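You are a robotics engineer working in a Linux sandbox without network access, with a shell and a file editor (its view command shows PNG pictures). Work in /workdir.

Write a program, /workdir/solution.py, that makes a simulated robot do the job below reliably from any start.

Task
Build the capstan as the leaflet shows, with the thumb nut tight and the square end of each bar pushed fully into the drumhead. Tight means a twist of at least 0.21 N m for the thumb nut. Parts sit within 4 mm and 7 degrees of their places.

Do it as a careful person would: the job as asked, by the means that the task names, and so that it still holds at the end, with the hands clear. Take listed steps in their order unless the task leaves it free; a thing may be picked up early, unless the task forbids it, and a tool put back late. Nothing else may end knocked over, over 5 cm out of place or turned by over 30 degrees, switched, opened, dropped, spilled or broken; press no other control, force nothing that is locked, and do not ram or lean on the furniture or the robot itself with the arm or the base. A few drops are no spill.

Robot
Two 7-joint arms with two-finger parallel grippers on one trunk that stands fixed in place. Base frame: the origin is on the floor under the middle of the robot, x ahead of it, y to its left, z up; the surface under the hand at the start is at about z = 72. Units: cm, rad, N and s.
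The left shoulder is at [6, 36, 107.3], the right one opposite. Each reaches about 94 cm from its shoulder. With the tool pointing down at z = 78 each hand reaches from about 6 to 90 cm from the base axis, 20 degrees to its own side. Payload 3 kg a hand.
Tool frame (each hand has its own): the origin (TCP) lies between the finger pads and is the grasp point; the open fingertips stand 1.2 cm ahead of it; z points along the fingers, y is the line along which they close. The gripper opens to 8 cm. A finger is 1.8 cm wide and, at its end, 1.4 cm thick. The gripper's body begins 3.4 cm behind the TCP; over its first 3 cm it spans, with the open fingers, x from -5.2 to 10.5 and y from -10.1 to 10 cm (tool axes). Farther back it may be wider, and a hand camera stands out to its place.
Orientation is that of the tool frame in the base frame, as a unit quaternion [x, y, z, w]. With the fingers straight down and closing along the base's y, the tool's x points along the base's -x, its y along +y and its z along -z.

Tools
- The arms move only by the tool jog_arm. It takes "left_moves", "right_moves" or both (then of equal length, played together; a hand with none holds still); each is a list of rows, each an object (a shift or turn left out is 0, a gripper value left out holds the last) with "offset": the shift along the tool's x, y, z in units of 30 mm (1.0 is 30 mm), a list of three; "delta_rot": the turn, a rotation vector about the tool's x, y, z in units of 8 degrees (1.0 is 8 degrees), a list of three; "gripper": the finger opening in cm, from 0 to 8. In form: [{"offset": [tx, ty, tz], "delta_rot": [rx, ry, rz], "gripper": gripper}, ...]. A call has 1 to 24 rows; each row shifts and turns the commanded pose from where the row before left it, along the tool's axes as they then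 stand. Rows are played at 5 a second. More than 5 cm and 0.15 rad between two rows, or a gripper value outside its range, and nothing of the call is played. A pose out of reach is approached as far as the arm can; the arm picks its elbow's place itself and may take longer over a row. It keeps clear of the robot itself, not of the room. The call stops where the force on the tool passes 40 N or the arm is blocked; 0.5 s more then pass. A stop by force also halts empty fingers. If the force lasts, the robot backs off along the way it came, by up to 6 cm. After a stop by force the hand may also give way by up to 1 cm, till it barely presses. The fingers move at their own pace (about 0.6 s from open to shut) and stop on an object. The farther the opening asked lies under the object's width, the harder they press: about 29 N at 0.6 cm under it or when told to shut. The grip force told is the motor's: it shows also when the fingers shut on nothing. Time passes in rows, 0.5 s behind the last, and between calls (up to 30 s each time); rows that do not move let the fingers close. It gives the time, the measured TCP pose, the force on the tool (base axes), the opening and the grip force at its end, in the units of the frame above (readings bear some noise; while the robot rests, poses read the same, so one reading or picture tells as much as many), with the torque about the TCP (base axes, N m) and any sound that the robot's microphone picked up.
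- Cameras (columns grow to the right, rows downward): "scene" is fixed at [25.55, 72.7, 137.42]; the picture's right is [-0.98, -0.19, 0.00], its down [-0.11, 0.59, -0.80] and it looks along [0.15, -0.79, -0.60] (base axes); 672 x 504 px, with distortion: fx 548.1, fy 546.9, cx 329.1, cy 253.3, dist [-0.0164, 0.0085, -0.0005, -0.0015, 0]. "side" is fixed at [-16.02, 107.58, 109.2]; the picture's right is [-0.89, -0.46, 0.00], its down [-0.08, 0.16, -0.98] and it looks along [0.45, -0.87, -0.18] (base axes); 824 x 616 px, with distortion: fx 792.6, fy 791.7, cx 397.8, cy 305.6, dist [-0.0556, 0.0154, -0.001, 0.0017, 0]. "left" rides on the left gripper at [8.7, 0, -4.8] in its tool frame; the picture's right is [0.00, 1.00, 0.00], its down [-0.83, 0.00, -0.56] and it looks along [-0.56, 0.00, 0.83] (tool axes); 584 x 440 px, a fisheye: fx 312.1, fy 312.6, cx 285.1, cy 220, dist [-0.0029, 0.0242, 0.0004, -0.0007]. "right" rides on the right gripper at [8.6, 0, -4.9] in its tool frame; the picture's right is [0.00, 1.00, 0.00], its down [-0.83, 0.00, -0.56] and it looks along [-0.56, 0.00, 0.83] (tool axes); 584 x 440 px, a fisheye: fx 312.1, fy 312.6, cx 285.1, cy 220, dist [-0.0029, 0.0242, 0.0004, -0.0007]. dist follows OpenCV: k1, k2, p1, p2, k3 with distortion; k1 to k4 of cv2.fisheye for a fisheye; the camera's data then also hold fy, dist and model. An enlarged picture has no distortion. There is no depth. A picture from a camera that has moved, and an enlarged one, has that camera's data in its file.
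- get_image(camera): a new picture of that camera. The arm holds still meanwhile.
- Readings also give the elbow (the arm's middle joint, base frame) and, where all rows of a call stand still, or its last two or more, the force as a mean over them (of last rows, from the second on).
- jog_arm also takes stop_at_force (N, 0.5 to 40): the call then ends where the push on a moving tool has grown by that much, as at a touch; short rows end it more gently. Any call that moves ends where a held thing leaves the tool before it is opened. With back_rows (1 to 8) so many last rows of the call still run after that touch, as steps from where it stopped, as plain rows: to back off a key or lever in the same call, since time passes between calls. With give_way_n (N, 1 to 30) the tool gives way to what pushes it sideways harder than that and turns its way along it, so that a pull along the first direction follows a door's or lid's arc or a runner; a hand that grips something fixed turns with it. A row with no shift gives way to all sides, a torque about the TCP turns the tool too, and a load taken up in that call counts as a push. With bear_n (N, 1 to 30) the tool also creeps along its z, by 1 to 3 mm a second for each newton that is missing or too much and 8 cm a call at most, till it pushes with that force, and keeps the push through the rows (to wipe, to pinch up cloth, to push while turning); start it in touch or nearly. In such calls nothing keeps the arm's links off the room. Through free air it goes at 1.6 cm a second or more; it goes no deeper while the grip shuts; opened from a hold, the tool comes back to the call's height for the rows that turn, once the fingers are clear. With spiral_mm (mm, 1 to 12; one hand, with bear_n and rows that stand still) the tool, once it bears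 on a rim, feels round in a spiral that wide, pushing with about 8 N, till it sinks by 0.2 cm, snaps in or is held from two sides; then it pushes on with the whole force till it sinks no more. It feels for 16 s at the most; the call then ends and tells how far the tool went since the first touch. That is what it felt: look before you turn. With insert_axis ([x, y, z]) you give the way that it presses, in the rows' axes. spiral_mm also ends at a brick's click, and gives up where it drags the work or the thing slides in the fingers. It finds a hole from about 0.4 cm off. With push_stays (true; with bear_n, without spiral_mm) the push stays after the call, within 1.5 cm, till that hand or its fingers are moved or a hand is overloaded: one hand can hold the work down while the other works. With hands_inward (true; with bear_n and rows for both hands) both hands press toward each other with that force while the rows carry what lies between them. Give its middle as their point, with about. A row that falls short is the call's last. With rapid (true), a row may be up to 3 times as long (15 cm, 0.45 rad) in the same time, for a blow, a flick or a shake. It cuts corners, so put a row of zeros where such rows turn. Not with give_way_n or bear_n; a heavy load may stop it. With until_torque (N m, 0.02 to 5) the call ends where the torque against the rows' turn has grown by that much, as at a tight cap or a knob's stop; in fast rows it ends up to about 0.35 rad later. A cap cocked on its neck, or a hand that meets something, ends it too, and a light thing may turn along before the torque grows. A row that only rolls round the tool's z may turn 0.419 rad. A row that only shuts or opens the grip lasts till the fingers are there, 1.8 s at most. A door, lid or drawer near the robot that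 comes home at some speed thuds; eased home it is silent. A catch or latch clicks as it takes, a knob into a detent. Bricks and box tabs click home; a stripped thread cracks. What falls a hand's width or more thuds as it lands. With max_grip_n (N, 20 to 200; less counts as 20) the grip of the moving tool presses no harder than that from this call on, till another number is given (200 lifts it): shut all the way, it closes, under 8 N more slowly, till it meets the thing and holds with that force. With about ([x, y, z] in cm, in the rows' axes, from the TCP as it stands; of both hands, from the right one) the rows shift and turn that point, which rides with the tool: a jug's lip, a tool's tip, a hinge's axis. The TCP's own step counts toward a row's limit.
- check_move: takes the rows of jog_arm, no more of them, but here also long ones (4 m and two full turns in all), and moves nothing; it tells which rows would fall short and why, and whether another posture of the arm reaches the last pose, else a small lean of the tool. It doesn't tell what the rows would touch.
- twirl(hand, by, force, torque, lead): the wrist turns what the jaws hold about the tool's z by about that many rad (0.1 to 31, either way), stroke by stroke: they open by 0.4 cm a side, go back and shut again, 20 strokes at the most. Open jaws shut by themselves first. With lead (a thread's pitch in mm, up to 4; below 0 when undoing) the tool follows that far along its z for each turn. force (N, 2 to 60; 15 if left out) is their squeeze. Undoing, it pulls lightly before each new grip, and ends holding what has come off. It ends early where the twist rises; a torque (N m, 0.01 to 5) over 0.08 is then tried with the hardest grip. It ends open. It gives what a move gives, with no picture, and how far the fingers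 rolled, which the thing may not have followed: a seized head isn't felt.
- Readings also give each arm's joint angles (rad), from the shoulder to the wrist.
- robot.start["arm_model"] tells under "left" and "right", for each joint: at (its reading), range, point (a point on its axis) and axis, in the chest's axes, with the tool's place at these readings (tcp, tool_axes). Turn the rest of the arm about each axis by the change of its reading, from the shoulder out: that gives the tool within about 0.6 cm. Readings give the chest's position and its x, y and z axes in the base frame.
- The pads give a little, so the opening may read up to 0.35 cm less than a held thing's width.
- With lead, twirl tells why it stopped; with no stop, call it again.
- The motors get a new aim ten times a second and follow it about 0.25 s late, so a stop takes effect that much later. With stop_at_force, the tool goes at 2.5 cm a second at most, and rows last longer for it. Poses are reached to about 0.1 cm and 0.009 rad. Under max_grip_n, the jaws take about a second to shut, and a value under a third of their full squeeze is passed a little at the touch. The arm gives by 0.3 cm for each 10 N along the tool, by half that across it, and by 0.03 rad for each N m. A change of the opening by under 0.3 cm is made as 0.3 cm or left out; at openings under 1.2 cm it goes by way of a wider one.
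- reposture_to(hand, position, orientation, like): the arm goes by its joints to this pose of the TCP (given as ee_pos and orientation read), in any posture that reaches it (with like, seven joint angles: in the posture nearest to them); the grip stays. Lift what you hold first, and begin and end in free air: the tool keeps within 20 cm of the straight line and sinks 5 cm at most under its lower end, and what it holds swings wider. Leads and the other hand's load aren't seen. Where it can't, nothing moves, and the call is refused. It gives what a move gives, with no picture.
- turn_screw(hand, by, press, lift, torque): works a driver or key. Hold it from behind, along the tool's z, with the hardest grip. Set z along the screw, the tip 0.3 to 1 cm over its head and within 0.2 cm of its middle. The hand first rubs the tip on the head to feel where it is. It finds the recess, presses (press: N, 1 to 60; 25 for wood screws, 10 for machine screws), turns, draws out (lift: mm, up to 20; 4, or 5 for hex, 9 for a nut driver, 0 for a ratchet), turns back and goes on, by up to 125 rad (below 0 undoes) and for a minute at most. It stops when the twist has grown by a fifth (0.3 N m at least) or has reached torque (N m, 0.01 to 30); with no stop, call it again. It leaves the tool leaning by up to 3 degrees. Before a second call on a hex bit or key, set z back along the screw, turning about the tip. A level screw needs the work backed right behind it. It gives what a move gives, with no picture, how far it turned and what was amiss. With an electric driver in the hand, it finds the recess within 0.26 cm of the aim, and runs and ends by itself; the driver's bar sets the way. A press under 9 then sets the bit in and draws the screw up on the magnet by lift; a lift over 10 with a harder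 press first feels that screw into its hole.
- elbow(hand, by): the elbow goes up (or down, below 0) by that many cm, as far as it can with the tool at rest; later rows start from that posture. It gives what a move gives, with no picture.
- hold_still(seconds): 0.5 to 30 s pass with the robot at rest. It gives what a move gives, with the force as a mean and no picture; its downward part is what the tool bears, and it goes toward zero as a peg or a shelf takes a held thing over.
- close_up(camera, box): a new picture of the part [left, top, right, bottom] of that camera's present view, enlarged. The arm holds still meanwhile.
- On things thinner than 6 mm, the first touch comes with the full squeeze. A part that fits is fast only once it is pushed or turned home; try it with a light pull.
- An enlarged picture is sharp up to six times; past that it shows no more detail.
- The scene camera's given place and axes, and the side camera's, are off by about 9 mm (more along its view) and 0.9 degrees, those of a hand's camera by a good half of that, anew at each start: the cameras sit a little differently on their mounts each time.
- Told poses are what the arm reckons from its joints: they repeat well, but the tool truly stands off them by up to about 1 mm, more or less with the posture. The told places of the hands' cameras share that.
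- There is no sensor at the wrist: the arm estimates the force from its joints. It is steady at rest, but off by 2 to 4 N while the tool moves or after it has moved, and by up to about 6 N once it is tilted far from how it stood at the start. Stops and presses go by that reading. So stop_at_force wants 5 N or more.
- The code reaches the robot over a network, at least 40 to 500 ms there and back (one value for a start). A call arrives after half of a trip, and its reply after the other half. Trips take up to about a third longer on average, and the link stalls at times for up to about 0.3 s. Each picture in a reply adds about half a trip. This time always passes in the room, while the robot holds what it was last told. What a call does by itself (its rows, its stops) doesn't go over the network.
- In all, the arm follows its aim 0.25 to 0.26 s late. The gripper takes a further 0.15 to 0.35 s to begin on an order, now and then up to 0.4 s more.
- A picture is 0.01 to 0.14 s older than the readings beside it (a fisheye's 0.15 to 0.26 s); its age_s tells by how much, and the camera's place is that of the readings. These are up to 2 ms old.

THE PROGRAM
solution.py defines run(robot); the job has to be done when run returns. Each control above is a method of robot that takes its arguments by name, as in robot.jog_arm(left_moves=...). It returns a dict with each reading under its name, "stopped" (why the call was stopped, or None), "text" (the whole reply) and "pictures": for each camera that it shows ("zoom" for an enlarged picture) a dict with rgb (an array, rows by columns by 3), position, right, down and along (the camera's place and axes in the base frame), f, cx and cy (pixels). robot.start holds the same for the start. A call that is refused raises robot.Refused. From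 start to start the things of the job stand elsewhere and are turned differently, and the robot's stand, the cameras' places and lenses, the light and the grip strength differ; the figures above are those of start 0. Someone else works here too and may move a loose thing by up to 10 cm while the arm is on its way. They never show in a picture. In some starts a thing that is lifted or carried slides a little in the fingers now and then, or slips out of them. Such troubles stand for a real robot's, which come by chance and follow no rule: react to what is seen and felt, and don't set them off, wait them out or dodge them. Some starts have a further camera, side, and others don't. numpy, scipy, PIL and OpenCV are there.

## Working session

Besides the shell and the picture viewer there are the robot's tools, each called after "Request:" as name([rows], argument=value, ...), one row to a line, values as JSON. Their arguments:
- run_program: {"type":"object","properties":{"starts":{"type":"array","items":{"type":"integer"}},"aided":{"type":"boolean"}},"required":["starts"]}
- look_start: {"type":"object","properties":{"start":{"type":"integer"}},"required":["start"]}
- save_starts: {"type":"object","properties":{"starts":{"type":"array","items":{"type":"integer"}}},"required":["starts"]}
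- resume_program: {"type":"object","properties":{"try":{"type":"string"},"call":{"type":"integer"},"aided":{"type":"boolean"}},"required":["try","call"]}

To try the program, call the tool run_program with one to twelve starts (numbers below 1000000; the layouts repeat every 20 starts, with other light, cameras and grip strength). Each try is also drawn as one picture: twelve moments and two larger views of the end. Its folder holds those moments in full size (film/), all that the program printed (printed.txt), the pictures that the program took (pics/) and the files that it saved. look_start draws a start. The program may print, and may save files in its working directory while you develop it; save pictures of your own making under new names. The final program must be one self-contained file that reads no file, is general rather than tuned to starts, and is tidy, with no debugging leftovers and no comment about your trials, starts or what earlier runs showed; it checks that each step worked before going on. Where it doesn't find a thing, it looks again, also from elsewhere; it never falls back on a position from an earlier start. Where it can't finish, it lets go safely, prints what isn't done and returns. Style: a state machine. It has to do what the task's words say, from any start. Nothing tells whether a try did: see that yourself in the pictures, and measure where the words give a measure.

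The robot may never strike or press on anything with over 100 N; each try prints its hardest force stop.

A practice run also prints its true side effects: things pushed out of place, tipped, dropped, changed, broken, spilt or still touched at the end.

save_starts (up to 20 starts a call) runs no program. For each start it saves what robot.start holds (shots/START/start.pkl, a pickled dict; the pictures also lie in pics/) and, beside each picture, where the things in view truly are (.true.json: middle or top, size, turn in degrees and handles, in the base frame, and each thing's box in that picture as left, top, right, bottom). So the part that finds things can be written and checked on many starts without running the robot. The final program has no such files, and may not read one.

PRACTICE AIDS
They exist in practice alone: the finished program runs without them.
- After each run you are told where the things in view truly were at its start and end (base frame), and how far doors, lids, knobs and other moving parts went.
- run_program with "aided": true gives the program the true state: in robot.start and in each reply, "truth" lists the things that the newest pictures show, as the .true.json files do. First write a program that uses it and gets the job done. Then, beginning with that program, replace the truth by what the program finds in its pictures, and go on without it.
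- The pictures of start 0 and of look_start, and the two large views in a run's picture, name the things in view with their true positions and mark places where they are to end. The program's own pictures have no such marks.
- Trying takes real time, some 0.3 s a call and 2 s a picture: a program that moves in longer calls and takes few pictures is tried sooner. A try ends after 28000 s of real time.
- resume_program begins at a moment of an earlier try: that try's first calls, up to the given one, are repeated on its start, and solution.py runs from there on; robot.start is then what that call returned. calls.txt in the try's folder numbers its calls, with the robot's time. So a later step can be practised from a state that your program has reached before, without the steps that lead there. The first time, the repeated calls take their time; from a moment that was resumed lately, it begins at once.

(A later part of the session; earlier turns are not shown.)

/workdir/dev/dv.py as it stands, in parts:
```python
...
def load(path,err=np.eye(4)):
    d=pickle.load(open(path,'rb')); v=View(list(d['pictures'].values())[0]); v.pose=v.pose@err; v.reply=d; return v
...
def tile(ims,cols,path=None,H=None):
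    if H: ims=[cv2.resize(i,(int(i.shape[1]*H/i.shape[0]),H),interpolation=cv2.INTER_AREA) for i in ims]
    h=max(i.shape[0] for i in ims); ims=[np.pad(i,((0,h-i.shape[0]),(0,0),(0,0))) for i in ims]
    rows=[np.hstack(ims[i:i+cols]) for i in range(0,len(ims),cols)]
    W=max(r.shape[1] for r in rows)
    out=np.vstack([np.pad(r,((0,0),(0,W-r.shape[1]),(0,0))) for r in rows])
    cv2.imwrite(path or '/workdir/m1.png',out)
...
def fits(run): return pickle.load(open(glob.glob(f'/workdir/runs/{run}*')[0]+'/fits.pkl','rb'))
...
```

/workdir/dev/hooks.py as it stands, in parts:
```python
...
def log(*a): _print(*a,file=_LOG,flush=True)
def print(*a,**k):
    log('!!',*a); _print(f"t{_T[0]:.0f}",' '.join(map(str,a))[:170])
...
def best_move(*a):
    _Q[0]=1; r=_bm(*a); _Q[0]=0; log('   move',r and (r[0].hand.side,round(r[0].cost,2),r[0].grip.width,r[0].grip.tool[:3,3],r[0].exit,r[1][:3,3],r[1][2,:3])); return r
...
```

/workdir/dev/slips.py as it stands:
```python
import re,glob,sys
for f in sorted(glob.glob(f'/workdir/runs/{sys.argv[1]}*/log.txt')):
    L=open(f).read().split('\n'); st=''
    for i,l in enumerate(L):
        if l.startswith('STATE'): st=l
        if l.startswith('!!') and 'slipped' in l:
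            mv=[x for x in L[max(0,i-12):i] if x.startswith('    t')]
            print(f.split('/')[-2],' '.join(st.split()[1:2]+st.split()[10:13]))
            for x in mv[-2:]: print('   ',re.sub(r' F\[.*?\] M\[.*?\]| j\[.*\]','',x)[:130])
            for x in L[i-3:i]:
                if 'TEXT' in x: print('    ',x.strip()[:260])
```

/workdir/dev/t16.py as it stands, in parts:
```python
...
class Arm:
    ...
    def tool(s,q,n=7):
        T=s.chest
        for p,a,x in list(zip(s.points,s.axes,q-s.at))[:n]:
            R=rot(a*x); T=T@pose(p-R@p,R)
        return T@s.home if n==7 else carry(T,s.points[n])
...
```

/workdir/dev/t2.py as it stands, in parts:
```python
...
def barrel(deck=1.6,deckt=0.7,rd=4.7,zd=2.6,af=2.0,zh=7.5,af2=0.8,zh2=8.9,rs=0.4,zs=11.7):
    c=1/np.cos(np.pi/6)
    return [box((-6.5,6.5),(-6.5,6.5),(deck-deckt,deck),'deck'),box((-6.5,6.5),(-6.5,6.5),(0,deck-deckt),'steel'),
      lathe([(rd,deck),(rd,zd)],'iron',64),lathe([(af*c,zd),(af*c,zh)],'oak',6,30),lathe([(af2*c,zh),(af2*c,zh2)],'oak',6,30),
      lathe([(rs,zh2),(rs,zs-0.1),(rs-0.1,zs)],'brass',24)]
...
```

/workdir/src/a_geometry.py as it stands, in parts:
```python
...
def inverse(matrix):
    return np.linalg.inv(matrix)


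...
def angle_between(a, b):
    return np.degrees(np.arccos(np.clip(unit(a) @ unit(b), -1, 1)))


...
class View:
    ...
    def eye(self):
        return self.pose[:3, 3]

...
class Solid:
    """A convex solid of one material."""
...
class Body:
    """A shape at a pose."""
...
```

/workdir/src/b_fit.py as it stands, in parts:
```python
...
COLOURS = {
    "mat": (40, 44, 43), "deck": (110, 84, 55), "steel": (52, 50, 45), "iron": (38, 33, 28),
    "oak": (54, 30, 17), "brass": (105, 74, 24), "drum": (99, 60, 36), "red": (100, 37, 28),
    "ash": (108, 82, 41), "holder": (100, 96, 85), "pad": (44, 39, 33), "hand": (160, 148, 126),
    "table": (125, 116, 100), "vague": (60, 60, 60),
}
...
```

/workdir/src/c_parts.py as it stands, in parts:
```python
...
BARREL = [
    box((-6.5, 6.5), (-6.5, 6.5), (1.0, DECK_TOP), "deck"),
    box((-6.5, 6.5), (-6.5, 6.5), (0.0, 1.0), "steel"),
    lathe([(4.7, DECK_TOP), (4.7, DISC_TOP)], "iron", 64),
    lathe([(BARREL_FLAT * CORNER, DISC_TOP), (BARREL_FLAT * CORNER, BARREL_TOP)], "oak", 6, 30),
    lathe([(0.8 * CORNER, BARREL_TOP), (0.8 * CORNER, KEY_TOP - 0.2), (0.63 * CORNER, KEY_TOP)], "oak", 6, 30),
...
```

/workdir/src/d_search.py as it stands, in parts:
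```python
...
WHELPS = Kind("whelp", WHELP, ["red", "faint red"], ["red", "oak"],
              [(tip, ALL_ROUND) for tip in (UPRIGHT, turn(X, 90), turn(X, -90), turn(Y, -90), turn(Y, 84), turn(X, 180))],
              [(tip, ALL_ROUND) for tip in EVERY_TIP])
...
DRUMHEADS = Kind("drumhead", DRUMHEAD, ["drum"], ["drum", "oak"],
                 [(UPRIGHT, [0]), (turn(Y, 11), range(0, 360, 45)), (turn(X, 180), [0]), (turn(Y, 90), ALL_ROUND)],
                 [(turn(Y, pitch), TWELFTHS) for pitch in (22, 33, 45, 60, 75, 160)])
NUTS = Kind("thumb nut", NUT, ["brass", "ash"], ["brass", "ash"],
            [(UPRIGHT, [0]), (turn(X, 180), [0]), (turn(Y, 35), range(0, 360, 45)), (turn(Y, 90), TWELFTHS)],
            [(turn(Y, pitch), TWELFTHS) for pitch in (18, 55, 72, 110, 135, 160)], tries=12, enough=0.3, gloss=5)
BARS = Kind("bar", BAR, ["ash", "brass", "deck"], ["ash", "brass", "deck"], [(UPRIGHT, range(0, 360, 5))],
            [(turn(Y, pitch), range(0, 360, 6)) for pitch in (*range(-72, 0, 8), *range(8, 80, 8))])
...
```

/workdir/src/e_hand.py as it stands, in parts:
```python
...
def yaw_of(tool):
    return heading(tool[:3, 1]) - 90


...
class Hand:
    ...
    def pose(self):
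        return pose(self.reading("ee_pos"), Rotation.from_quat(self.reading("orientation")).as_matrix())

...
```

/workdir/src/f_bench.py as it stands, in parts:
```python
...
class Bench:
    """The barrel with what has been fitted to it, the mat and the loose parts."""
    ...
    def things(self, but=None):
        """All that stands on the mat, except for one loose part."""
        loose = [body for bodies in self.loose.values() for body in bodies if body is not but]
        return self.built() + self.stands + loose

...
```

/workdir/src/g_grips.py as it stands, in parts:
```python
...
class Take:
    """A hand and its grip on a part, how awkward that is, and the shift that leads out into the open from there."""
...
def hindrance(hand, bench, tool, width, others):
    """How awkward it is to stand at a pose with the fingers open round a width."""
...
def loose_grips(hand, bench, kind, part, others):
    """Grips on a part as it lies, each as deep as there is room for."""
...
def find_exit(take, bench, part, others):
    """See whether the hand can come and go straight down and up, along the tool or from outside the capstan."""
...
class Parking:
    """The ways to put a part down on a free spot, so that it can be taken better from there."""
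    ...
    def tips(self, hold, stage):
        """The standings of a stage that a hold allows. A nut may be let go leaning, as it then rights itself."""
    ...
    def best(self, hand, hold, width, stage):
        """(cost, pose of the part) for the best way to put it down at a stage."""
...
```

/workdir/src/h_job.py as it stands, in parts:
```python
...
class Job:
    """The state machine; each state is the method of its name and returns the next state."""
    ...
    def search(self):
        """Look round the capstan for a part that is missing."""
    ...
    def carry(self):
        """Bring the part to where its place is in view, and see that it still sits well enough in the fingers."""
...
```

```bash
cd /workdir; python3 dev/slips.py 029; python3 dev/slips.py 03; for s in 40 41 42 43 44 46; do echo == $s; grep -a '^!!' runs/032_start$s/log.txt | cut -c1-150 | uniq -c | head -30; done
```

```text
029_start20 carry thumb nut left
        t435.6 #247 l jog_a 3  p[39.2  31.1  76.25] a[-5.8  0.4 -0.2] w2.68 
        t436.9 #248 l jog_a 4  p[39.19 31.19 87.44] a[-5.8 -0.1 -0.3] w0.0 ?
     TEXT left joints allow a turn about the tool's z of: [4.363, -2.793] | stopped in row 3 (left hand): the held thing left the tool; the commanded pose is now the measured one
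029_start21 set_down thumb nut right
        t593.0 #316 r repos 0  p[50.14 -2.12 92.34] a[134.4  -0.5   6. ] w0.0 ?
     TEXT stopped (right hand): the held thing left the tool; the commanded pose is now the measured one
029_start22 grasp drumhead left
        t428.4 #216 l jog_a 2  p[51.07 22.49 76.52] a[-30.4   0.1  -0.1] w4.14 
        t430.2 #217 l jog_a 3  p[51.   22.52 78.41] a[-30.4   0.1   0. ] w3.14 ?
     TEXT left joints allow a turn about the tool's z of: [4.189, -3.142] | stopped in row 3 (left hand): the held thing left the tool; the commanded pose is now the measured one
029_start27 carry whelp 1 left
        t260.9 #181 l jog_a 4  p[53.46 28.94 93.74] a[90.3 -0.2 -6.6] w0.76 
        t265.0 #182 l repos 0  p[58.73 12.42 93.79] a[-60.4   0.1  -6.4] w0.0 ?
     TEXT heard: thud | stopped (left hand): the held thing left the tool; the commanded pose is now the measured one
029_start39 carry whelp 5 left
        t288.2 #183 l jog_a 4  p[63.5  18.35 93.58] a[90.1 -0.3 -6.1] w0.77 
        t292.6 #184 l repos 0  p[69.31  7.98 94.07] a[-50.9  -0.1  -6.1] w0.0 ?
     TEXT heard: thud | stopped (left hand): the held thing left the tool; the commanded pose is now the measured one
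031_start20 grasp drumhead left
        t374.9 #221 l jog_a 2  p[31.8   3.06 76.53] a[-61.1  -0.2  -0.1] w4.16 
        t376.3 #222 l jog_a 3  p[31.79  3.09 78.5 ] a[-61.1  -0.2  -0.1] w3.16 ?
     TEXT left joints allow a turn about the tool's z of: [4.363, -3.142] | stopped in row 3 (left hand): the held thing left the tool; the commanded pose is now the measured one
031_start24 seat_whelp whelp 3 right
        t87.8 #53 r jog_a 4  p[45.57 -1.94 82.34] a[30.3  0.5 -6. ] w0.74 
        t90.2 #56 r jog_a 3  p[46.47 -1.48 81.85] a[29.9  0.5 -6.1] w0.0 ?
     TEXT right joints allow a turn about the tool's z of: [2.618, -4.538] | stopped in row 3 (right hand): the held thing left the tool; the commanded pose is now the measured one
031_start24 recover bar 3 right
        t890.7 #418 l jog_a 6  p[ 37.85  24.88 106.07] a[0.1 0.5 9.5] w7.99 stopped in row 5 (right hand): the held thing left the too
        t892.5 #419 r repos 0  p[ 51.94 -25.05 105.98] a[-0.2 -0.  25. ] w0.0 ?
     TEXT stops so far: 1, the hardest at 40 N
031_start26 carry whelp 1 left
        t77.7 #48 l jog_a 4  p[64.39 23.35 93.77] a[89.7  0.2 -6.3] w0.77 
        t82.4 #49 l repos 0  p[64.02  9.47 93.8 ] a[-83.8   0.2  -6. ] w0.0 ?
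     TEXT heard: thud | stopped (left hand): the held thing left the tool; the commanded pose is now the measured one
031_start26 carry whelp 2 left
        t211.4 #131 l jog_a 4  p[64.48 28.9  93.7 ] a[89.7 -0.1 -6.5] w0.77 
        t213.8 #132 l repos 0  p[63.09 15.59 93.68] a[18.6  0.  -6.2] w0.0 ?
     TEXT heard: thud | stopped (left hand): the held thing left the tool; the commanded pose is now the measured one
031_start29 carry whelp 4 right
        t82.4 #49 r jog_a 4  p[59.42  8.31 93.71] a[89.6 -0.1 -6.1] w0.78 
        t83.5 #50 r repos 0  p[60.49  1.76 94.11] a[89.5 -0.6 -6.2] w0.0 ?
     TEXT heard: thud | stopped (right hand): the held thing left the tool; the commanded pose is now the measured one
032_start41 seat_whelp whelp 2 left
        t255.3 #157 l repos 0  p[55.48  6.93 93.71] a[-29.9   0.1  -6. ] w0.77 
        t258.2 #160 l jog_a 13  p[55.55  7.   86.09] a[-30.   -0.4  -5.9] w0.0 ?
     TEXT left joints allow a turn about the tool's z of: [4.363, -2.793] | stopped in row 9 (left hand): the held thing left the tool; the commanded pose is now the measured one
032_start41 recover bar 4 right
        t1023.0 #528 r jog_a 3  p[58.56 -4.42 89.14] a[87.5  0.3  0.2] w0.74 
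        t1025.6 #529 r repos 0  p[61.81 -7.81 89.19] a[5.2 0.3 0.1] w0.0 ?
     TEXT heard: thud | stopped (right hand): the held thing left the tool; the commanded pose is now the measured one
032_start43 carry whelp 5 left
        t244.6 #145 l jog_a 4  p[60.41 23.39 93.82] a[89.4  0.1 -6.2] w0.75 
        t250.4 #146 l repos 0  p[58.71  6.73 93.63] a[-153.8    0.1   -5.7] w0.0 ?
     TEXT heard: thud | stopped (left hand): the held thing left the tool; the commanded pose is now the measured one
032_start43 carry whelp 5 left
        t472.7 #283 l jog_a 4  p[60.41 28.78 93.7 ] a[89.5 -0.1 -6.3] w0.78 
        t477.3 #284 l repos 0  p[60.47 14.66 93.68] a[-76.5   0.1  -6.1] w0.0 ?
     TEXT heard: thud | stopped (left hand): the held thing left the tool; the commanded pose is now the measured one
== 40
      1 !! FORCED DROP whelp 3 [45.7 -1.9 90.8] barrel [49.1 -0.  72.9]
      1 !! CARRY: forced slip
      1 !! GRASP: the right hand falls short of its goal
     10 !! RECOVER: the right hand falls short of its goal
      1 !! Not done: whelp 3, whelp 6, drumhead, thumb nut, bar 1, bar 2, bar 3, bar 4, bar 5, bar 6
== 41
      1 !! FORCED DROP whelp 4 [57.1  9.  90.8] barrel [59.   5.1 72.9]
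      1 !! CARRY: forced slip
      1 !! SEAT_WHELP: the part has slipped out of the left hand
      1 !! FORCED DROP bar 6 [69.  -0.1 88.7] barrel [59.   5.  72.9]
      1 !! CARRY: forced slip
      1 !! GRASP: the bar cannot be taken as it lies
      1 !! PUSH_BAR: the bar does not go in
      1 !! RECOVER: the part has slipped out of the right hand
      1 !! GRASP: the bar is no longer where it was
     12 !! GRASP: the bar cannot be taken as it lies
      1 !! Not done: bar 4, bar 6
== 42
      1 !! FORCED DROP whelp 4 [64.  -4.  90.8] barrel [64.  -0.1 72.9]
      1 !! CARRY: forced slip
      1 !! FORCED DROP bar 3 [ 53.8 -13.2  88.7] barrel [63.9 -0.  72.9]
      1 !! CARRY: forced slip
== 43
      1 !! FORCED DROP whelp 3 [48.7  1.5 90.8] barrel [54.   5.  72.9]
      1 !! CARRY: forced slip
      1 !! GRASP: the whelp cannot be taken as it lies
      2 !! CARRY: the part has slipped out of the left hand
      1 !! FORCED DROP drumhead [57.5 -1.1 89.6] barrel [54.   5.1 72.9]
      1 !! CARRY: forced slip
     11 !! GRASP: the drumhead cannot be taken as it lies
      1 !! Not done: drumhead, thumb nut, bar 1, bar 2, bar 3, bar 4, bar 5, bar 6
== 44
      1 !! FORCED DROP whelp 1 [51.8 10.2 90.8] barrel [48.9  0.1 72.9]
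      1 !! CARRY: forced slip
      1 !! FORCED DROP drumhead [49.6 -2.2 89.7] barrel [48.9  0.  72.9]
      1 !! CARRY: forced slip
     11 !! GRASP: the drumhead cannot be taken as it lies
      1 !! Not done: drumhead, thumb nut, bar 1, bar 2, bar 3, bar 4, bar 5, bar 6
== 46
      1 !! FORCED DROP whelp 2 [63.4 13.  90.9] barrel [64.1  5.1 72.9]
      1 !! CARRY: forced slip
     11 !! GRASP: the whelp cannot be taken as it lies
      1 !! Not done: whelp 2, drumhead, thumb nut, bar 1, bar 2, bar 3, bar 4, bar 5, bar 6
```

```bash
cd /workdir; cat dev/t42.py; grep -an "cannot be taken" runs/032_start41/log.txt | head -3; grep -a -n -B14 "cannot be taken" runs/032_start41/log.txt | head -60 | cut -c1-220
```

```text
exec(open('/workdir/dev/dv.py').read())
import re
def before(run,text,which=0):
    L=open(f'/workdir/runs/{run}/log.txt').read().split('\n'); i=[i for i,l in enumerate(L) if l.startswith('!!') and text in l][which]
    l=[x for x in L[:i] if 'locate fit#' in x][-1]; return fits(run)[int(re.search(r'fit#(\d+)',l)[1])]
if __name__=='__main__':
    ims=[]
    for run,text,w in (('032_start41','cannot be',0),('032_start41','cannot be',-1),('032_start41','cannot be',-2),('032_start43','whelp cannot',0),('032_start43','drumhead cannot',0),('032_start44','cannot be',0),('032_start46','cannot be',0),('032_start40','falls short',0)):
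        name,vs,p0,p1,r=before(run,text,w); print(run,name,round(r,2),p1[:3,3],p1[2,:3])
        ims.append(overlay(lv(run,vs[0]),[Body(globals()[name],p1)],sp=9))
    tile(ims,4,H=400)
818:!! GRASP: the bar cannot be taken as it lies
1087:!! GRASP: the bar cannot be taken as it lies
1128:!! GRASP: the bar cannot be taken as it lies
804-STATE choose t 907.8 call 455 real 918 cpu 96 bar 2 left 
805-STATE measure t 907.8 call 455 real 918 cpu 96 bar 2 left [68.28 -2.6  73.3 ]
806-    t909.9 #456 l repos 0  p[62.2  -1.03 89.19] a[-11.8  -0.2  -7.9] F[ 0. -0.  1.] M[0.18 0.   0.05] w7.98 j[34 31 0 105 -5 37 25] 
807-    t911.1 #457 l jog_a 3  p[62.1  -1.01 87.75] a[-11.7   0.2  -8. ] F[-0.  0.  1.] M[0.09 0.01 0.  ] w7.98 j[34 32 0 105 -5 35 26] 
808-  look v129 left zoom
809-    t912.4 #459 l jog_a 2  p[62.1  -1.02 89.2 ] a[-11.7   0.2  -8. ] F[-1. -2. -1.] M[ 0.3  -0.02 -0.13] w7.98 j[34 30 0 105 -5 37 26] 
810-    t914.6 #460 l repos 0  p[63.44 -6.76 89.18] a[43.3  0.1 -7.8] F[ 0.  1. -1.] M[-0.02  0.04 -0.33] w7.98 j[38 40 0 87 -10 52 87] 
811-    t915.8 #461 l jog_a 3  p[63.5  -6.59 87.77] a[43.2 -0.2 -8.4] F[ 0. -1.  1.] M[ 0.21 -0.12 -0.18] w7.98 j[39 41 -1 87 -10 50 88] 
812-  look v130 left zoom
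813-  locate fit#150 BAR [129, 130] share 0.89 at [62.9  -2.21 73.32] d [0. 0. 0.] [-0.  0.  0.]
814-   located BAR [68.08 -2.68 73.3 ] yaw -5 up [-0.  0.  1.]
815-STATE grasp t 915.8 call 462 real 924 cpu 97 bar 2 left 
816-   way None
817-   move None
818:!! GRASP: the bar cannot be taken as it lies
--
1073-STATE measure t 1132.8 call 596 real 1127 cpu 118 bar 6 right [60.16 -7.72 73.3 ]
1074-    t1137.6 #597 r jog_a 2  p[26.96 -9.47 89.21] a[-35.7  -0.1  -8. ] F[-0. -1.  1.] M[ 0.07 -0.08  0.11] w8.0 j[52 -15 1 167 -16 29 103] 
1075-    t1140.8 #598 r repos 0  p[ 53.61 -11.51  89.2 ] a[27.4  0.2 -8.1] F[-1. -1.  1.] M[ 0.01 -0.15  0.08] w8.0 j[27 12 1 136 0 24 -1] 
1076-    t1141.8 #599 r jog_a 2  p[ 53.49 -11.53  88.27] a[27.8 -0.1 -7.7] F[ 0. -2.  1.] M[ 0.09 -0.11  0.12] w8.0 j[27 13 1 136 0 23 0] 
1077-  look v161 right zoom
1078-    t1143.1 #601 r jog_a 2  p[ 53.51 -11.57  89.17] a[27.8 -0.1 -7.7] F[-1. -1.  0.] M[-0.04 -0.15 -0.06] w8.0 j[27 12 1 136 0 25 0] 
1079-    t1146.1 #602 r repos 0  p[54.83 -2.26 89.18] a[-47.5  -0.1  -8. ] F[-0. -0. -0.] M[ 0.03 -0.19  0.02] w8.0 j[37 21 -1 118 -12 40 93] 
1080-    t1147.0 #603 r jog_a 2  p[54.73 -2.3  88.3 ] a[-47.4  -0.1  -8.1] F[-1. -1.  1.] M[-0.01 -0.18  0.07] w8.0 j[37 22 -1 119 -12 39 93] 
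1081-  look v162 right zoom
1082-  locate fit#198 BAR [161, 162] share 0.93 at [65.42 -7.4  73.32] d [0. 0. 0.] [0. 0. 0.]
1083-   located BAR [60.25 -7.88 73.3 ] yaw -175 up [-0.    0.01  1.  ]
1084-STATE grasp t 1147.0 call 604 real 1135 cpu 119 bar 6 right 
1085-   way None
1086-   move None
1087:!! GRASP: the bar cannot be taken as it lies
--
1114-STATE choose t 1167.0 call 615 real 1150 cpu 124 bar 6 left 
1115-STATE measure t 1167.0 call 615 real 1150 cpu 124 bar 6 left [68.17 -2.62 73.3 ]
1116-    t1169.8 #616 l repos 0  p[66.95  3.58 89.21] a[-76.7  -0.1  -8. ] F[-1.  0.  1.] M[ 0.15 -0.07 -0.02] w7.98 j[26 34 2 98 8 43 -55] 
1117-    t1170.9 #617 l jog_a 3  p[67.17  3.64 87.74] a[-77.1  -0.   -8.1] F[ 1. -0.  1.] M[ 0.12  0.21 -0.06] w7.98 j[25 36 2 98 8 41 -56] 
1118-  look v167 left zoom
1119-    t1172.2 #619 l jog_a 2  p[67.12  3.62 89.12] a[-77.1  -0.   -8.1] F[ 0.  0. -0.] M[ 0.2   0.22 -0.04] w7.98 j[25 34 2 98 8 43 -56] 
1120-    t1175.8 #620 l repos 0  p[62.02 -4.36 89.19] a[18.  -0.1 -8. ] F[-1.  1. -1.] M[ 0.05 -0.02 -0.2 ] w7.98 j[37 34 0 98 -9 43 61] 
1121-    t1176.9 #621 l jog_a 3  p[62.11 -4.23 87.79] a[18.1 -0.1 -8.1] F[ 0. -0.  2.] M[ 0.04 -0.01 -0.13] w7.98 j[37 36 0 98 -10 42 62] 
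1122-  look v168 left zoom
1123-  locate fit#209 BAR [167, 168] share 0.88 at [62.89 -2.19 73.33] d [-0.  0.  0.] [-0. -0.  0.]
1124-   located BAR [68.07 -2.66 73.3 ] yaw -5 up [-0.01 -0.01  1.  ]
1125-STATE grasp t 1176.9 call 622 real 1157 cpu 125 bar 6 left 
1126-   way None
1127-   move None
1128:!! GRASP: the bar cannot be taken as it lies
--
1156-    t1199.5 #634 l repos 0  p[ 33.99  35.96 106.02] a[ 0.  -0.1  0.1] F[ 0. -1.  0.] M[ 0.31  0.02 -0.13] w7.98 j[0 -51 0 163 0 68 0] 
1157-STATE measure t 1199.5 call 634 real 1174 cpu 129 bar 4 right [60.39 -7.76 73.3 ]
1158-    t1202.3 #635 r repos 0  p[ 56.   -13.99  89.17] a[52.1  0.1 -7.8] F[-0. -2. -0.] M[0.09 0.02 0.1 ] w8.0 j[22 13 1 133 8 27 -35] 
1159-    t1203.3 #636 r jog_a 2  p[ 55.93 -14.02  88.29] a[52.7 -0.1 -8.2] F[-0. -1. -0.] M[-0.02 -0.07  0.1 ] w8.0 j[22 14 2 133 8 25 -36] 
1160-  look v173 right zoom
1161-    t1204.6 #638 r jog_a 2  p[ 55.93 -14.02  89.22] a[52.6 -0.1 -8.2] F[ 0. -3.  1.] M[0.07 0.02 0.05] w8.0 j[22 13 2 133 8 27 -36] 
1162-    t1207.8 #639 r repos 0  p[53.24 -5.13 89.18] a[-22.7  -0.2  -8.2] F[-0. -2.  1.] M[ 0.05 -0.09  0.02] w8.0 j[35 17 -1 127 -12 33 67] 
1163-    t1208.8 #640 r jog_a 2  p[53.23 -5.15 88.27] a[-22.6   0.2  -7.7] F[-1. -0.  1.] M[ 0.03 -0.03  0.03] w8.0 j[34 17 -1 127 -12 31 66] 
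1164-  look v174 right zoom
1165-  locate fit#220 BAR [173, 174] share 0.91 at [65.34 -7.44 73.32] d [0. 0. 0.] [-0.  0. -0.]
1166-   located BAR [60.16 -7.92 73.3 ] yaw -175 up [-0.   -0.01  1.  ]
1167-STATE grasp t 1208.8 call 641 real 1180 cpu 130 bar 4 right 
```

```bash
cd /workdir; cat > dev/case.py <<'EOF'
exec(open('/workdir/dev/dv.py').read())
import re,time
class R: start=pickle.load(open('/workdir/shots/0/start.pkl','rb'))
def clean(P): return pose(P[:3,3],Rotation.from_matrix(P[:3,:3]).as_matrix())
def job_of(run,call):
    st=pickle.load(open(f'/workdir/runs/{run}/state_{call}.pkl','rb')); job=Job(R)
    mk=lambda x: x and Body(globals()[x[0]],clean(x[1]))
    b=job.bench=Bench(Body(BARREL,clean(st['barrel'])),Body([Solid(st['mat'],'mat')],np.eye(4)))
    for p in b.places:
        for n,w,f,t in st['places']:
            if n==p.name: p.where,p.filled,p.tight=clean(w),f,t
        if p.name==st['place']: job.place=p
    for h,x in zip(job.hands,st['hands']): h.mount,h.aim=clean(x[0]),clean(x[1])
    b.clutter=st.get('clutter',b.clutter); b.stands=[mk(x) for x in st['stands']]
    b.loose={k:[mk(x) for x in st['loose'].get(k.name,[])] for k in (DRUMHEADS,WHELPS,BARS,NUTS)}
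    return job
def case(run,text,which=0):
    L=open(f'/workdir/runs/{run}/log.txt').read().split('\n'); i=[i for i,l in enumerate(L) if l.startswith('!!') and text in l][which]
    l=[x for x in L[:i] if 'locate fit#' in x][-1]; name,vs,_,p1,_=fits(run)[int(re.search(r'fit#(\d+)',l)[1])]
    call=int([x for x in L[:i] if x.startswith('STATE choose')][-1].split()[5]); job=job_of(run,call)
    w=[x for x in L[:i] if x.startswith('STATE grasp')][-1]; job.place=next(p for p in job.bench.places if p.name in w)
    part=Body(globals()[name],clean(p1)); k=job.place.kind
    job.bench.loose[k]=[x for x in job.bench.loose[k] if np.linalg.norm(x.middle-part.middle)>3]+[part]; job.part=part
    return job
def top(bodies,centre,extra=(),half=22,k=11):
    im=np.full((2*half*k,2*half*k,3),255,np.uint8)
    px=lambda P: np.int32(np.c_[half-(P[:,1]-centre[1]),half-(P[:,0]-centre[0])]*k)
    S=[(carry(b.pose,s.points),s.material) for b in bodies for s in b.shape]
    for P,m in sorted(S,key=lambda x:x[0][:,2].max()):
        h=cv2.convexHull(px(P)); cv2.fillConvexPoly(im,h,[min(255,2*c) for c in COLOURS[m][::-1]]); cv2.polylines(im,[h],True,(0,0,0))
    for b,col in extra:
        for s in b.shape: cv2.polylines(im,[cv2.convexHull(px(carry(b.pose,s.points)))],True,col)
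    return im
ang=lambda tool: (round(yaw_of(tool)),round(angle_between(tool[:3,2],-Z)))
CASES=(('032_start41','cannot be',0),('032_start41','cannot be',1),('032_start43','whelp cannot',0),('032_start43','drumhead cannot',0),('032_start44','cannot be',0),('032_start46','cannot be',0))
if __name__=='__main__':
    ims=[]
    for c in CASES:
        job=case(*c); b=job.bench; o=b.things(but=job.part); k=job.place.kind
        g=loose_grips(job.hands[0],b,k,job.part,o); print(c,job.part.middle,'grips',len(g))
        for x in g: print('   ',x.width,x.tool[:3,3].round(1),ang(job.part.pose@x.tool),[round(hindrance(h,b,job.part.pose@x.tool,x.width,o),1) for h in job.hands])
        ims.append(top([b.mat,*b.things()],b.barrel.position,[(job.part,(255,0,0))]))
    tile(ims,3)
EOF
python3 dev/case.py | cut -c1-120 | head -90
```

```text
('032_start41', 'cannot be', 0) [68.079 -2.682 73.298] grips 1
    0.69 [ 9.4 -0.   1.1] (-5, 48) [np.float64(1000.0), np.float64(1000.7)]
('032_start41', 'cannot be', 1) [60.247 -7.883 73.298] grips 0
('032_start43', 'whelp cannot', 0) [46.293  4.286 73.825] grips 0
('032_start43', 'drumhead cannot', 0) [59.922 -4.497 74.748] grips 0
('032_start44', 'cannot be', 0) [ 39.769 -12.483  74.551] grips 0
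('032_start46', 'cannot be', 0) [58.595 15.014 73.803] grips 17
    5.8 [-0.2 -0.   2.9] (-268, 6) [np.float64(1.0), np.float64(1.1)]
    5.8 [-0.1 -0.   2.9] (-268, 12) [np.float64(1.1), np.float64(1.0)]
    5.8 [-0.2 -0.   2.9] (-88, 6) [np.float64(0.9), np.float64(1.7)]
    0.8 [0.4 0.  5. ] (-178, 0) [np.float64(0.3), np.float64(0.4)]
    0.8 [0.4 0.  5. ] (-178, 10) [np.float64(0.9), np.float64(1.4)]
    0.8 [0.1 0.  5. ] (-178, 20) [np.float64(0.4), np.float64(2.3)]
    0.8 [0.1 0.  5. ] (-178, 20) [np.float64(0.4), np.float64(0.4)]
    0.8 [0.4 0.  5. ] (2, 0) [np.float64(0.3), np.float64(0.4)]
    0.8 [0.4 0.  5. ] (2, 10) [np.float64(0.9), np.float64(1.0)]
    0.8 [0.1 0.  5. ] (2, 20) [np.float64(0.4), np.float64(2.3)]
    0.8 [0.4 0.  2.8] (-178, 0) [np.float64(0.2), np.float64(0.5)]
    0.8 [-0.1  0.   2.8] (-178, 10) [np.float64(0.9), np.float64(2.0)]
    0.8 [0.4 0.  2.8] (-178, 20) [np.float64(0.5), np.float64(0.5)]
    0.8 [0.4 0.  2.8] (2, 0) [np.float64(0.2), np.float64(0.5)]
    0.8 [0.1 0.  2.8] (2, 10) [np.float64(0.9), np.float64(0.8)]
    0.8 [0.4 0.  0.7] (-178, 20) [np.float64(0.8), np.float64(0.8)]
    0.8 [0.4 0.  0.7] (-178, 35) [np.float64(0.7), np.float64(0.7)]
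```

View /workdir/m1.png

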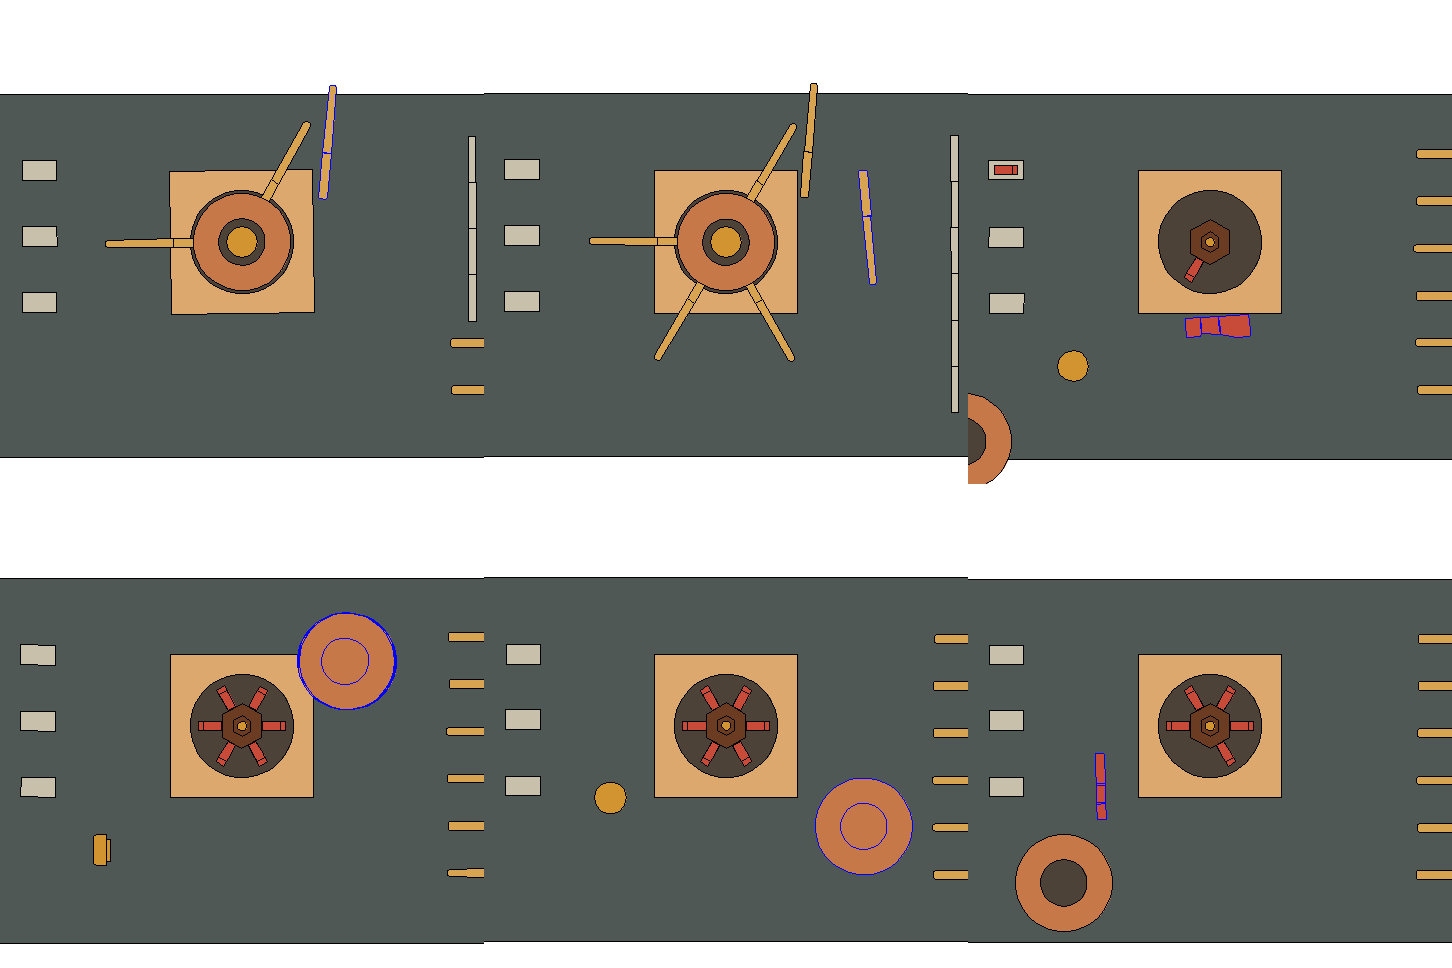

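```bash
cd /workdir; cat > dev/t43.py <<'EOF'
exec(open('/workdir/dev/case.py').read().split("if __name__")[0])
job=case(*CASES[5]); b=job.bench; part=job.part; o=b.things(but=part); k=job.place.kind; hands=job.hands
pk=Parking(hands,b,job.place,[*o,part]); print(pk.spots)
g=loose_grips(hands[0],b,k,part,o)
for stage in (0,1):
  for x in g:
    t=pk.tips(inverse(x.tool),stage)
    if t:
      for h in hands:
        tk=Take(x.cost+hindrance(h,b,part.pose@x.tool,x.width,o),h,x)
        print(stage,x.width,x.tool[:3,3].round(1),ang(part.pose@x.tool),h.side,round(tk.cost,1),find_exit(tk,b,part,o),[ang(tt@x.tool) for tt in t],pk.best(h,inverse(x.tool),x.width,stage)[0], (t[0]@x.tool)[2,0].round(2))
print(best_move(hands,b,job.place,part,o))
EOF
python3 dev/t43.py; grep -a -B12 "cannot be" runs/032_start46/log.txt | grep -a "located\|move\|way" | head -20
```

```text
[array([48.969, -6.381]), array([48.969,  3.619]), array([50.969, 29.619])]
0 0.8 [0.1 0.  5. ] (-178, 20) left 1.4 True [(0, 76)] 1000.0 -0.97
0 0.8 [0.1 0.  5. ] (-178, 20) right 1.4 True [(0, 76)] 1000.0 -0.97
0 0.8 [0.4 0.  2.8] (-178, 20) left 1.3 True [(0, 76)] 1000.0 -0.97
0 0.8 [0.4 0.  2.8] (-178, 20) right 1.3 True [(0, 76)] 1000.0 -0.97
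0 0.8 [0.4 0.  0.7] (-178, 20) left 1.7 True [(0, 76)] 1000.0 -0.97
0 0.8 [0.4 0.  0.7] (-178, 20) right 1.7 True [(0, 76)] 1000.0 -0.97
0 0.8 [0.4 0.  0.7] (-178, 35) left 1.9 True [(0, 61)] 1000.0 -0.88
0 0.8 [0.4 0.  0.7] (-178, 35) right 1.9 True [(0, 61)] 1000.0 -0.88
1 5.8 [-0.1 -0.   2.9] (-268, 12) left 2.0 True [(-180, 80)] 1000.0 0.98
1 5.8 [-0.1 -0.   2.9] (-268, 12) right 1.9 True [(-180, 80)] 1000.0 0.98
None
   located WHELP [58.6  15.01 73.8 ] yaw 2 up [-0.99 -0.   -0.11]
   way None
   move None
   located WHELP [58.6  15.   73.81] yaw 3 up [-0.99 -0.   -0.11]
   way None
   move None
   located WHELP [58.53 14.93 73.81] yaw 2 up [-0.99 -0.   -0.11]
   way None
   move None
   located WHELP [58.59 15.   73.81] yaw 3 up [-0.99 -0.   -0.11]
   way None
   move None
   located WHELP [58.53 14.91 73.81] yaw 2 up [-0.99 -0.   -0.11]
   way None
   move None
   located WHELP [58.59 15.02 73.8 ] yaw 2 up [-0.99 -0.   -0.11]
   way None
   move None
   located WHELP [58.5  14.94 73.8 ] yaw 2 up [-0.99 -0.   -0.11]
   way None
```

```bash
cd /workdir; grep -a -B16 -A22 "GRASP: the right hand falls short" runs/032_start40/log.txt | cut -c1-330
```

```text
    t333.9 #198 r jog_a 3  p[27.66 18.15 87.37] a[-13.1   0.1  -8.1] F[-2. -1.  1.] M[ 0.04 -0.13  0.25] w7.96 j[70 22 0 121 -13 37 93] 
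  look v061 right zoom
  locate fit#58 WHELP [60, 61] share 0.94 at [31.54 14.55 73.3 ] d [ 0. -0.  0.] [0. 0. 0.]
   located WHELP [33.91 16.53 73.32] yaw -30 up [ 0.01 -1.    0.  ]
STATE grasp t 333.9 call 199 real 354 cpu 49 whelp 3 right 
   way None
   move ('right', np.float64(1.59), 1.67, array([ 0.84, -1.08,  5.3 ]), array([0., 0., 0.]), array([ 34.51, -10.55,  72.9 ]), array([0., 0., 1.]))
    t338.7 #200 r jog_a 2  p[27.67 18.14 89.19] a[-13.1   0.1  -8.1] F[-1. -0.  1.] M[ 0.11 -0.03  0.02] w5.15 j[70 20 0 121 -13 39 92] 
    t338.7 #200 r repos 0  p[27.67 18.14 89.19] a[-13.1   0.1  -8.1] F[-1. -0.  1.] M[ 0.11 -0.03  0.02] w5.15 j[70 20 0 121 -13 39 92] refused: it found no way there; nothing moved
    t342.9 #201 r repos 0  p[31.28 18.47 89.82] a[113.2  -0.    0.3] F[-0. -0.  2.] M[-0.02 -0.05 -0.08] w5.15 j[64 22 1 116 -1 42 -47] 
    t342.9 #201 r repos 0  p[31.28 18.47 89.82] a[113.2  -0.    0.3] F[-0. -0.  2.] M[-0.02 -0.05 -0.08] w5.15 j[64 22 1 116 -1 42 -47] refused: it found no way there; nothing moved
    t345.3 #202 r repos 0  p[33.05 18.65 89.78] a[177.    0.1   0.1] F[0. 0. 3.] M[-0.09 -0.04  0.09] w5.15 j[61 23 3 114 -2 43 -112] 
    t345.3 #202 r repos 0  p[33.05 18.65 89.78] a[177.    0.1   0.1] F[0. 0. 3.] M[-0.09 -0.04  0.09] w5.15 j[61 23 3 114 -2 43 -112] refused: it found no way there; nothing moved
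    t346.9 #203 r repos 0  p[33.98 18.69 89.81] a[-151.3    0.     0. ] F[-0.  1.  1.] M[-0.12  0.05  0.17] w5.15 j[63 24 0 113 0 43 -146] 
    t346.9 #203 r repos 0  p[33.98 18.69 89.81] a[-151.3    0.     0. ] F[-0.  1.  1.] M[-0.12  0.05  0.17] w5.15 j[63 24 0 113 0 43 -146] refused: it found no way there; nothing moved
    t348.6 #204 r jog_a 6  p[34.64 18.75 89.34] a[-126.3    1.    -8. ] F[-1.  0.  1.] M[-0.03 -0.15  0.11] w5.15 j[58 28 5 105 -3 55 -169] 
!! GRASP: the right hand falls short of its goal
STATE recover t 348.6 call 204 real 363 cpu 51 whelp 3 right 
    t349.8 #205 r jog_a 2  p[34.66 18.73 89.45] a[-126.3    1.    -8. ] F[-1. -0.  1.] M[ 0.09 -0.16 -0.07] w6.16 j[58 28 5 105 -3 55 -169] 
    t350.6 #206 r jog_a 3  p[34.71 18.81 89.66] a[-126.3    1.    -8. ] F[-0. -1.  1.] M[ 0.14 -0.11 -0.11] w6.16 j[58 28 5 105 -3 55 -169] 
!! RECOVER: the right hand falls short of its goal
STATE recover t 350.6 call 206 real 363 cpu 51 whelp 3 right 
    t351.9 #207 r jog_a 2  p[34.71 18.81 89.66] a[-126.3    1.    -8. ] F[-1. -1.  1.] M[ 0.14 -0.1  -0.13] w7.15 j[58 28 5 105 -3 55 -169] 
    t352.7 #208 r jog_a 3  p[34.71 18.81 89.66] a[-126.3    1.    -8. ] F[-1. -1.  1.] M[ 0.11 -0.11 -0.1 ] w7.15 j[58 28 5 105 -3 55 -169] 
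!! RECOVER: the right hand falls short of its goal
STATE recover t 352.7 call 208 real 364 cpu 51 whelp 3 right 
    t354.1 #209 r jog_a 2  p[34.71 18.81 89.66] a[-126.3    1.    -8. ] F[-1. -1.  1.] M[ 0.11 -0.1  -0.1 ] w7.96 j[58 28 5 105 -3 55 -169] 
    t354.9 #210 r jog_a 3  p[34.71 18.81 89.66] a[-126.3    1.    -8. ] F[-1. -1.  1.] M[ 0.11 -0.11 -0.12] w7.96 j[58 28 5 105 -3 55 -169] 
!! RECOVER: the right hand falls short of its goal
STATE recover t 354.9 call 210 real 365 cpu 51 whelp 3 right 
    t355.8 #211 r jog_a 2  p[34.71 18.81 89.66] a[-126.3    1.    -8. ] F[-1. -1.  1.] M[ 0.12 -0.08 -0.11] w7.96 j[58 28 5 105 -3 55 -169] 
    t356.6 #212 r jog_a 3  p[34.71 18.81 89.66] a[-126.3    1.    -8. ] F[-1. -1.  1.] M[ 0.14 -0.09 -0.1 ] w7.96 j[58 28 5 105 -3 55 -169] 
!! RECOVER: the right hand falls short of its goal
STATE recover t 356.6 call 212 real 366 cpu 51 whelp 3 right 
    t357.6 #213 r jog_a 2  p[34.71 18.81 89.66] a[-126.3    1.    -8. ] F[-1. -1.  1.] M[ 0.14 -0.12 -0.09] w7.96 j[58 28 5 105 -3 55 -169] 
    t358.4 #214 r jog_a 3  p[34.71 18.81 89.66] a[-126.3    1.    -8. ] F[-1. -1.  1.] M[ 0.13 -0.09 -0.1 ] w7.96 j[58 28 5 105 -3 55 -169] 
!! RECOVER: the right hand falls short of its goal
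STATE recover t 358.4 call 214 real 367 cpu 51 whelp 3 right 
    t359.4 #215 r jog_a 2  p[34.71 18.81 89.66] a[-126.3    1.    -8. ] F[-1. -1.  1.] M[ 0.11 -0.1  -0.12] w7.96 j[58 28 5 105 -3 55 -169] 
```

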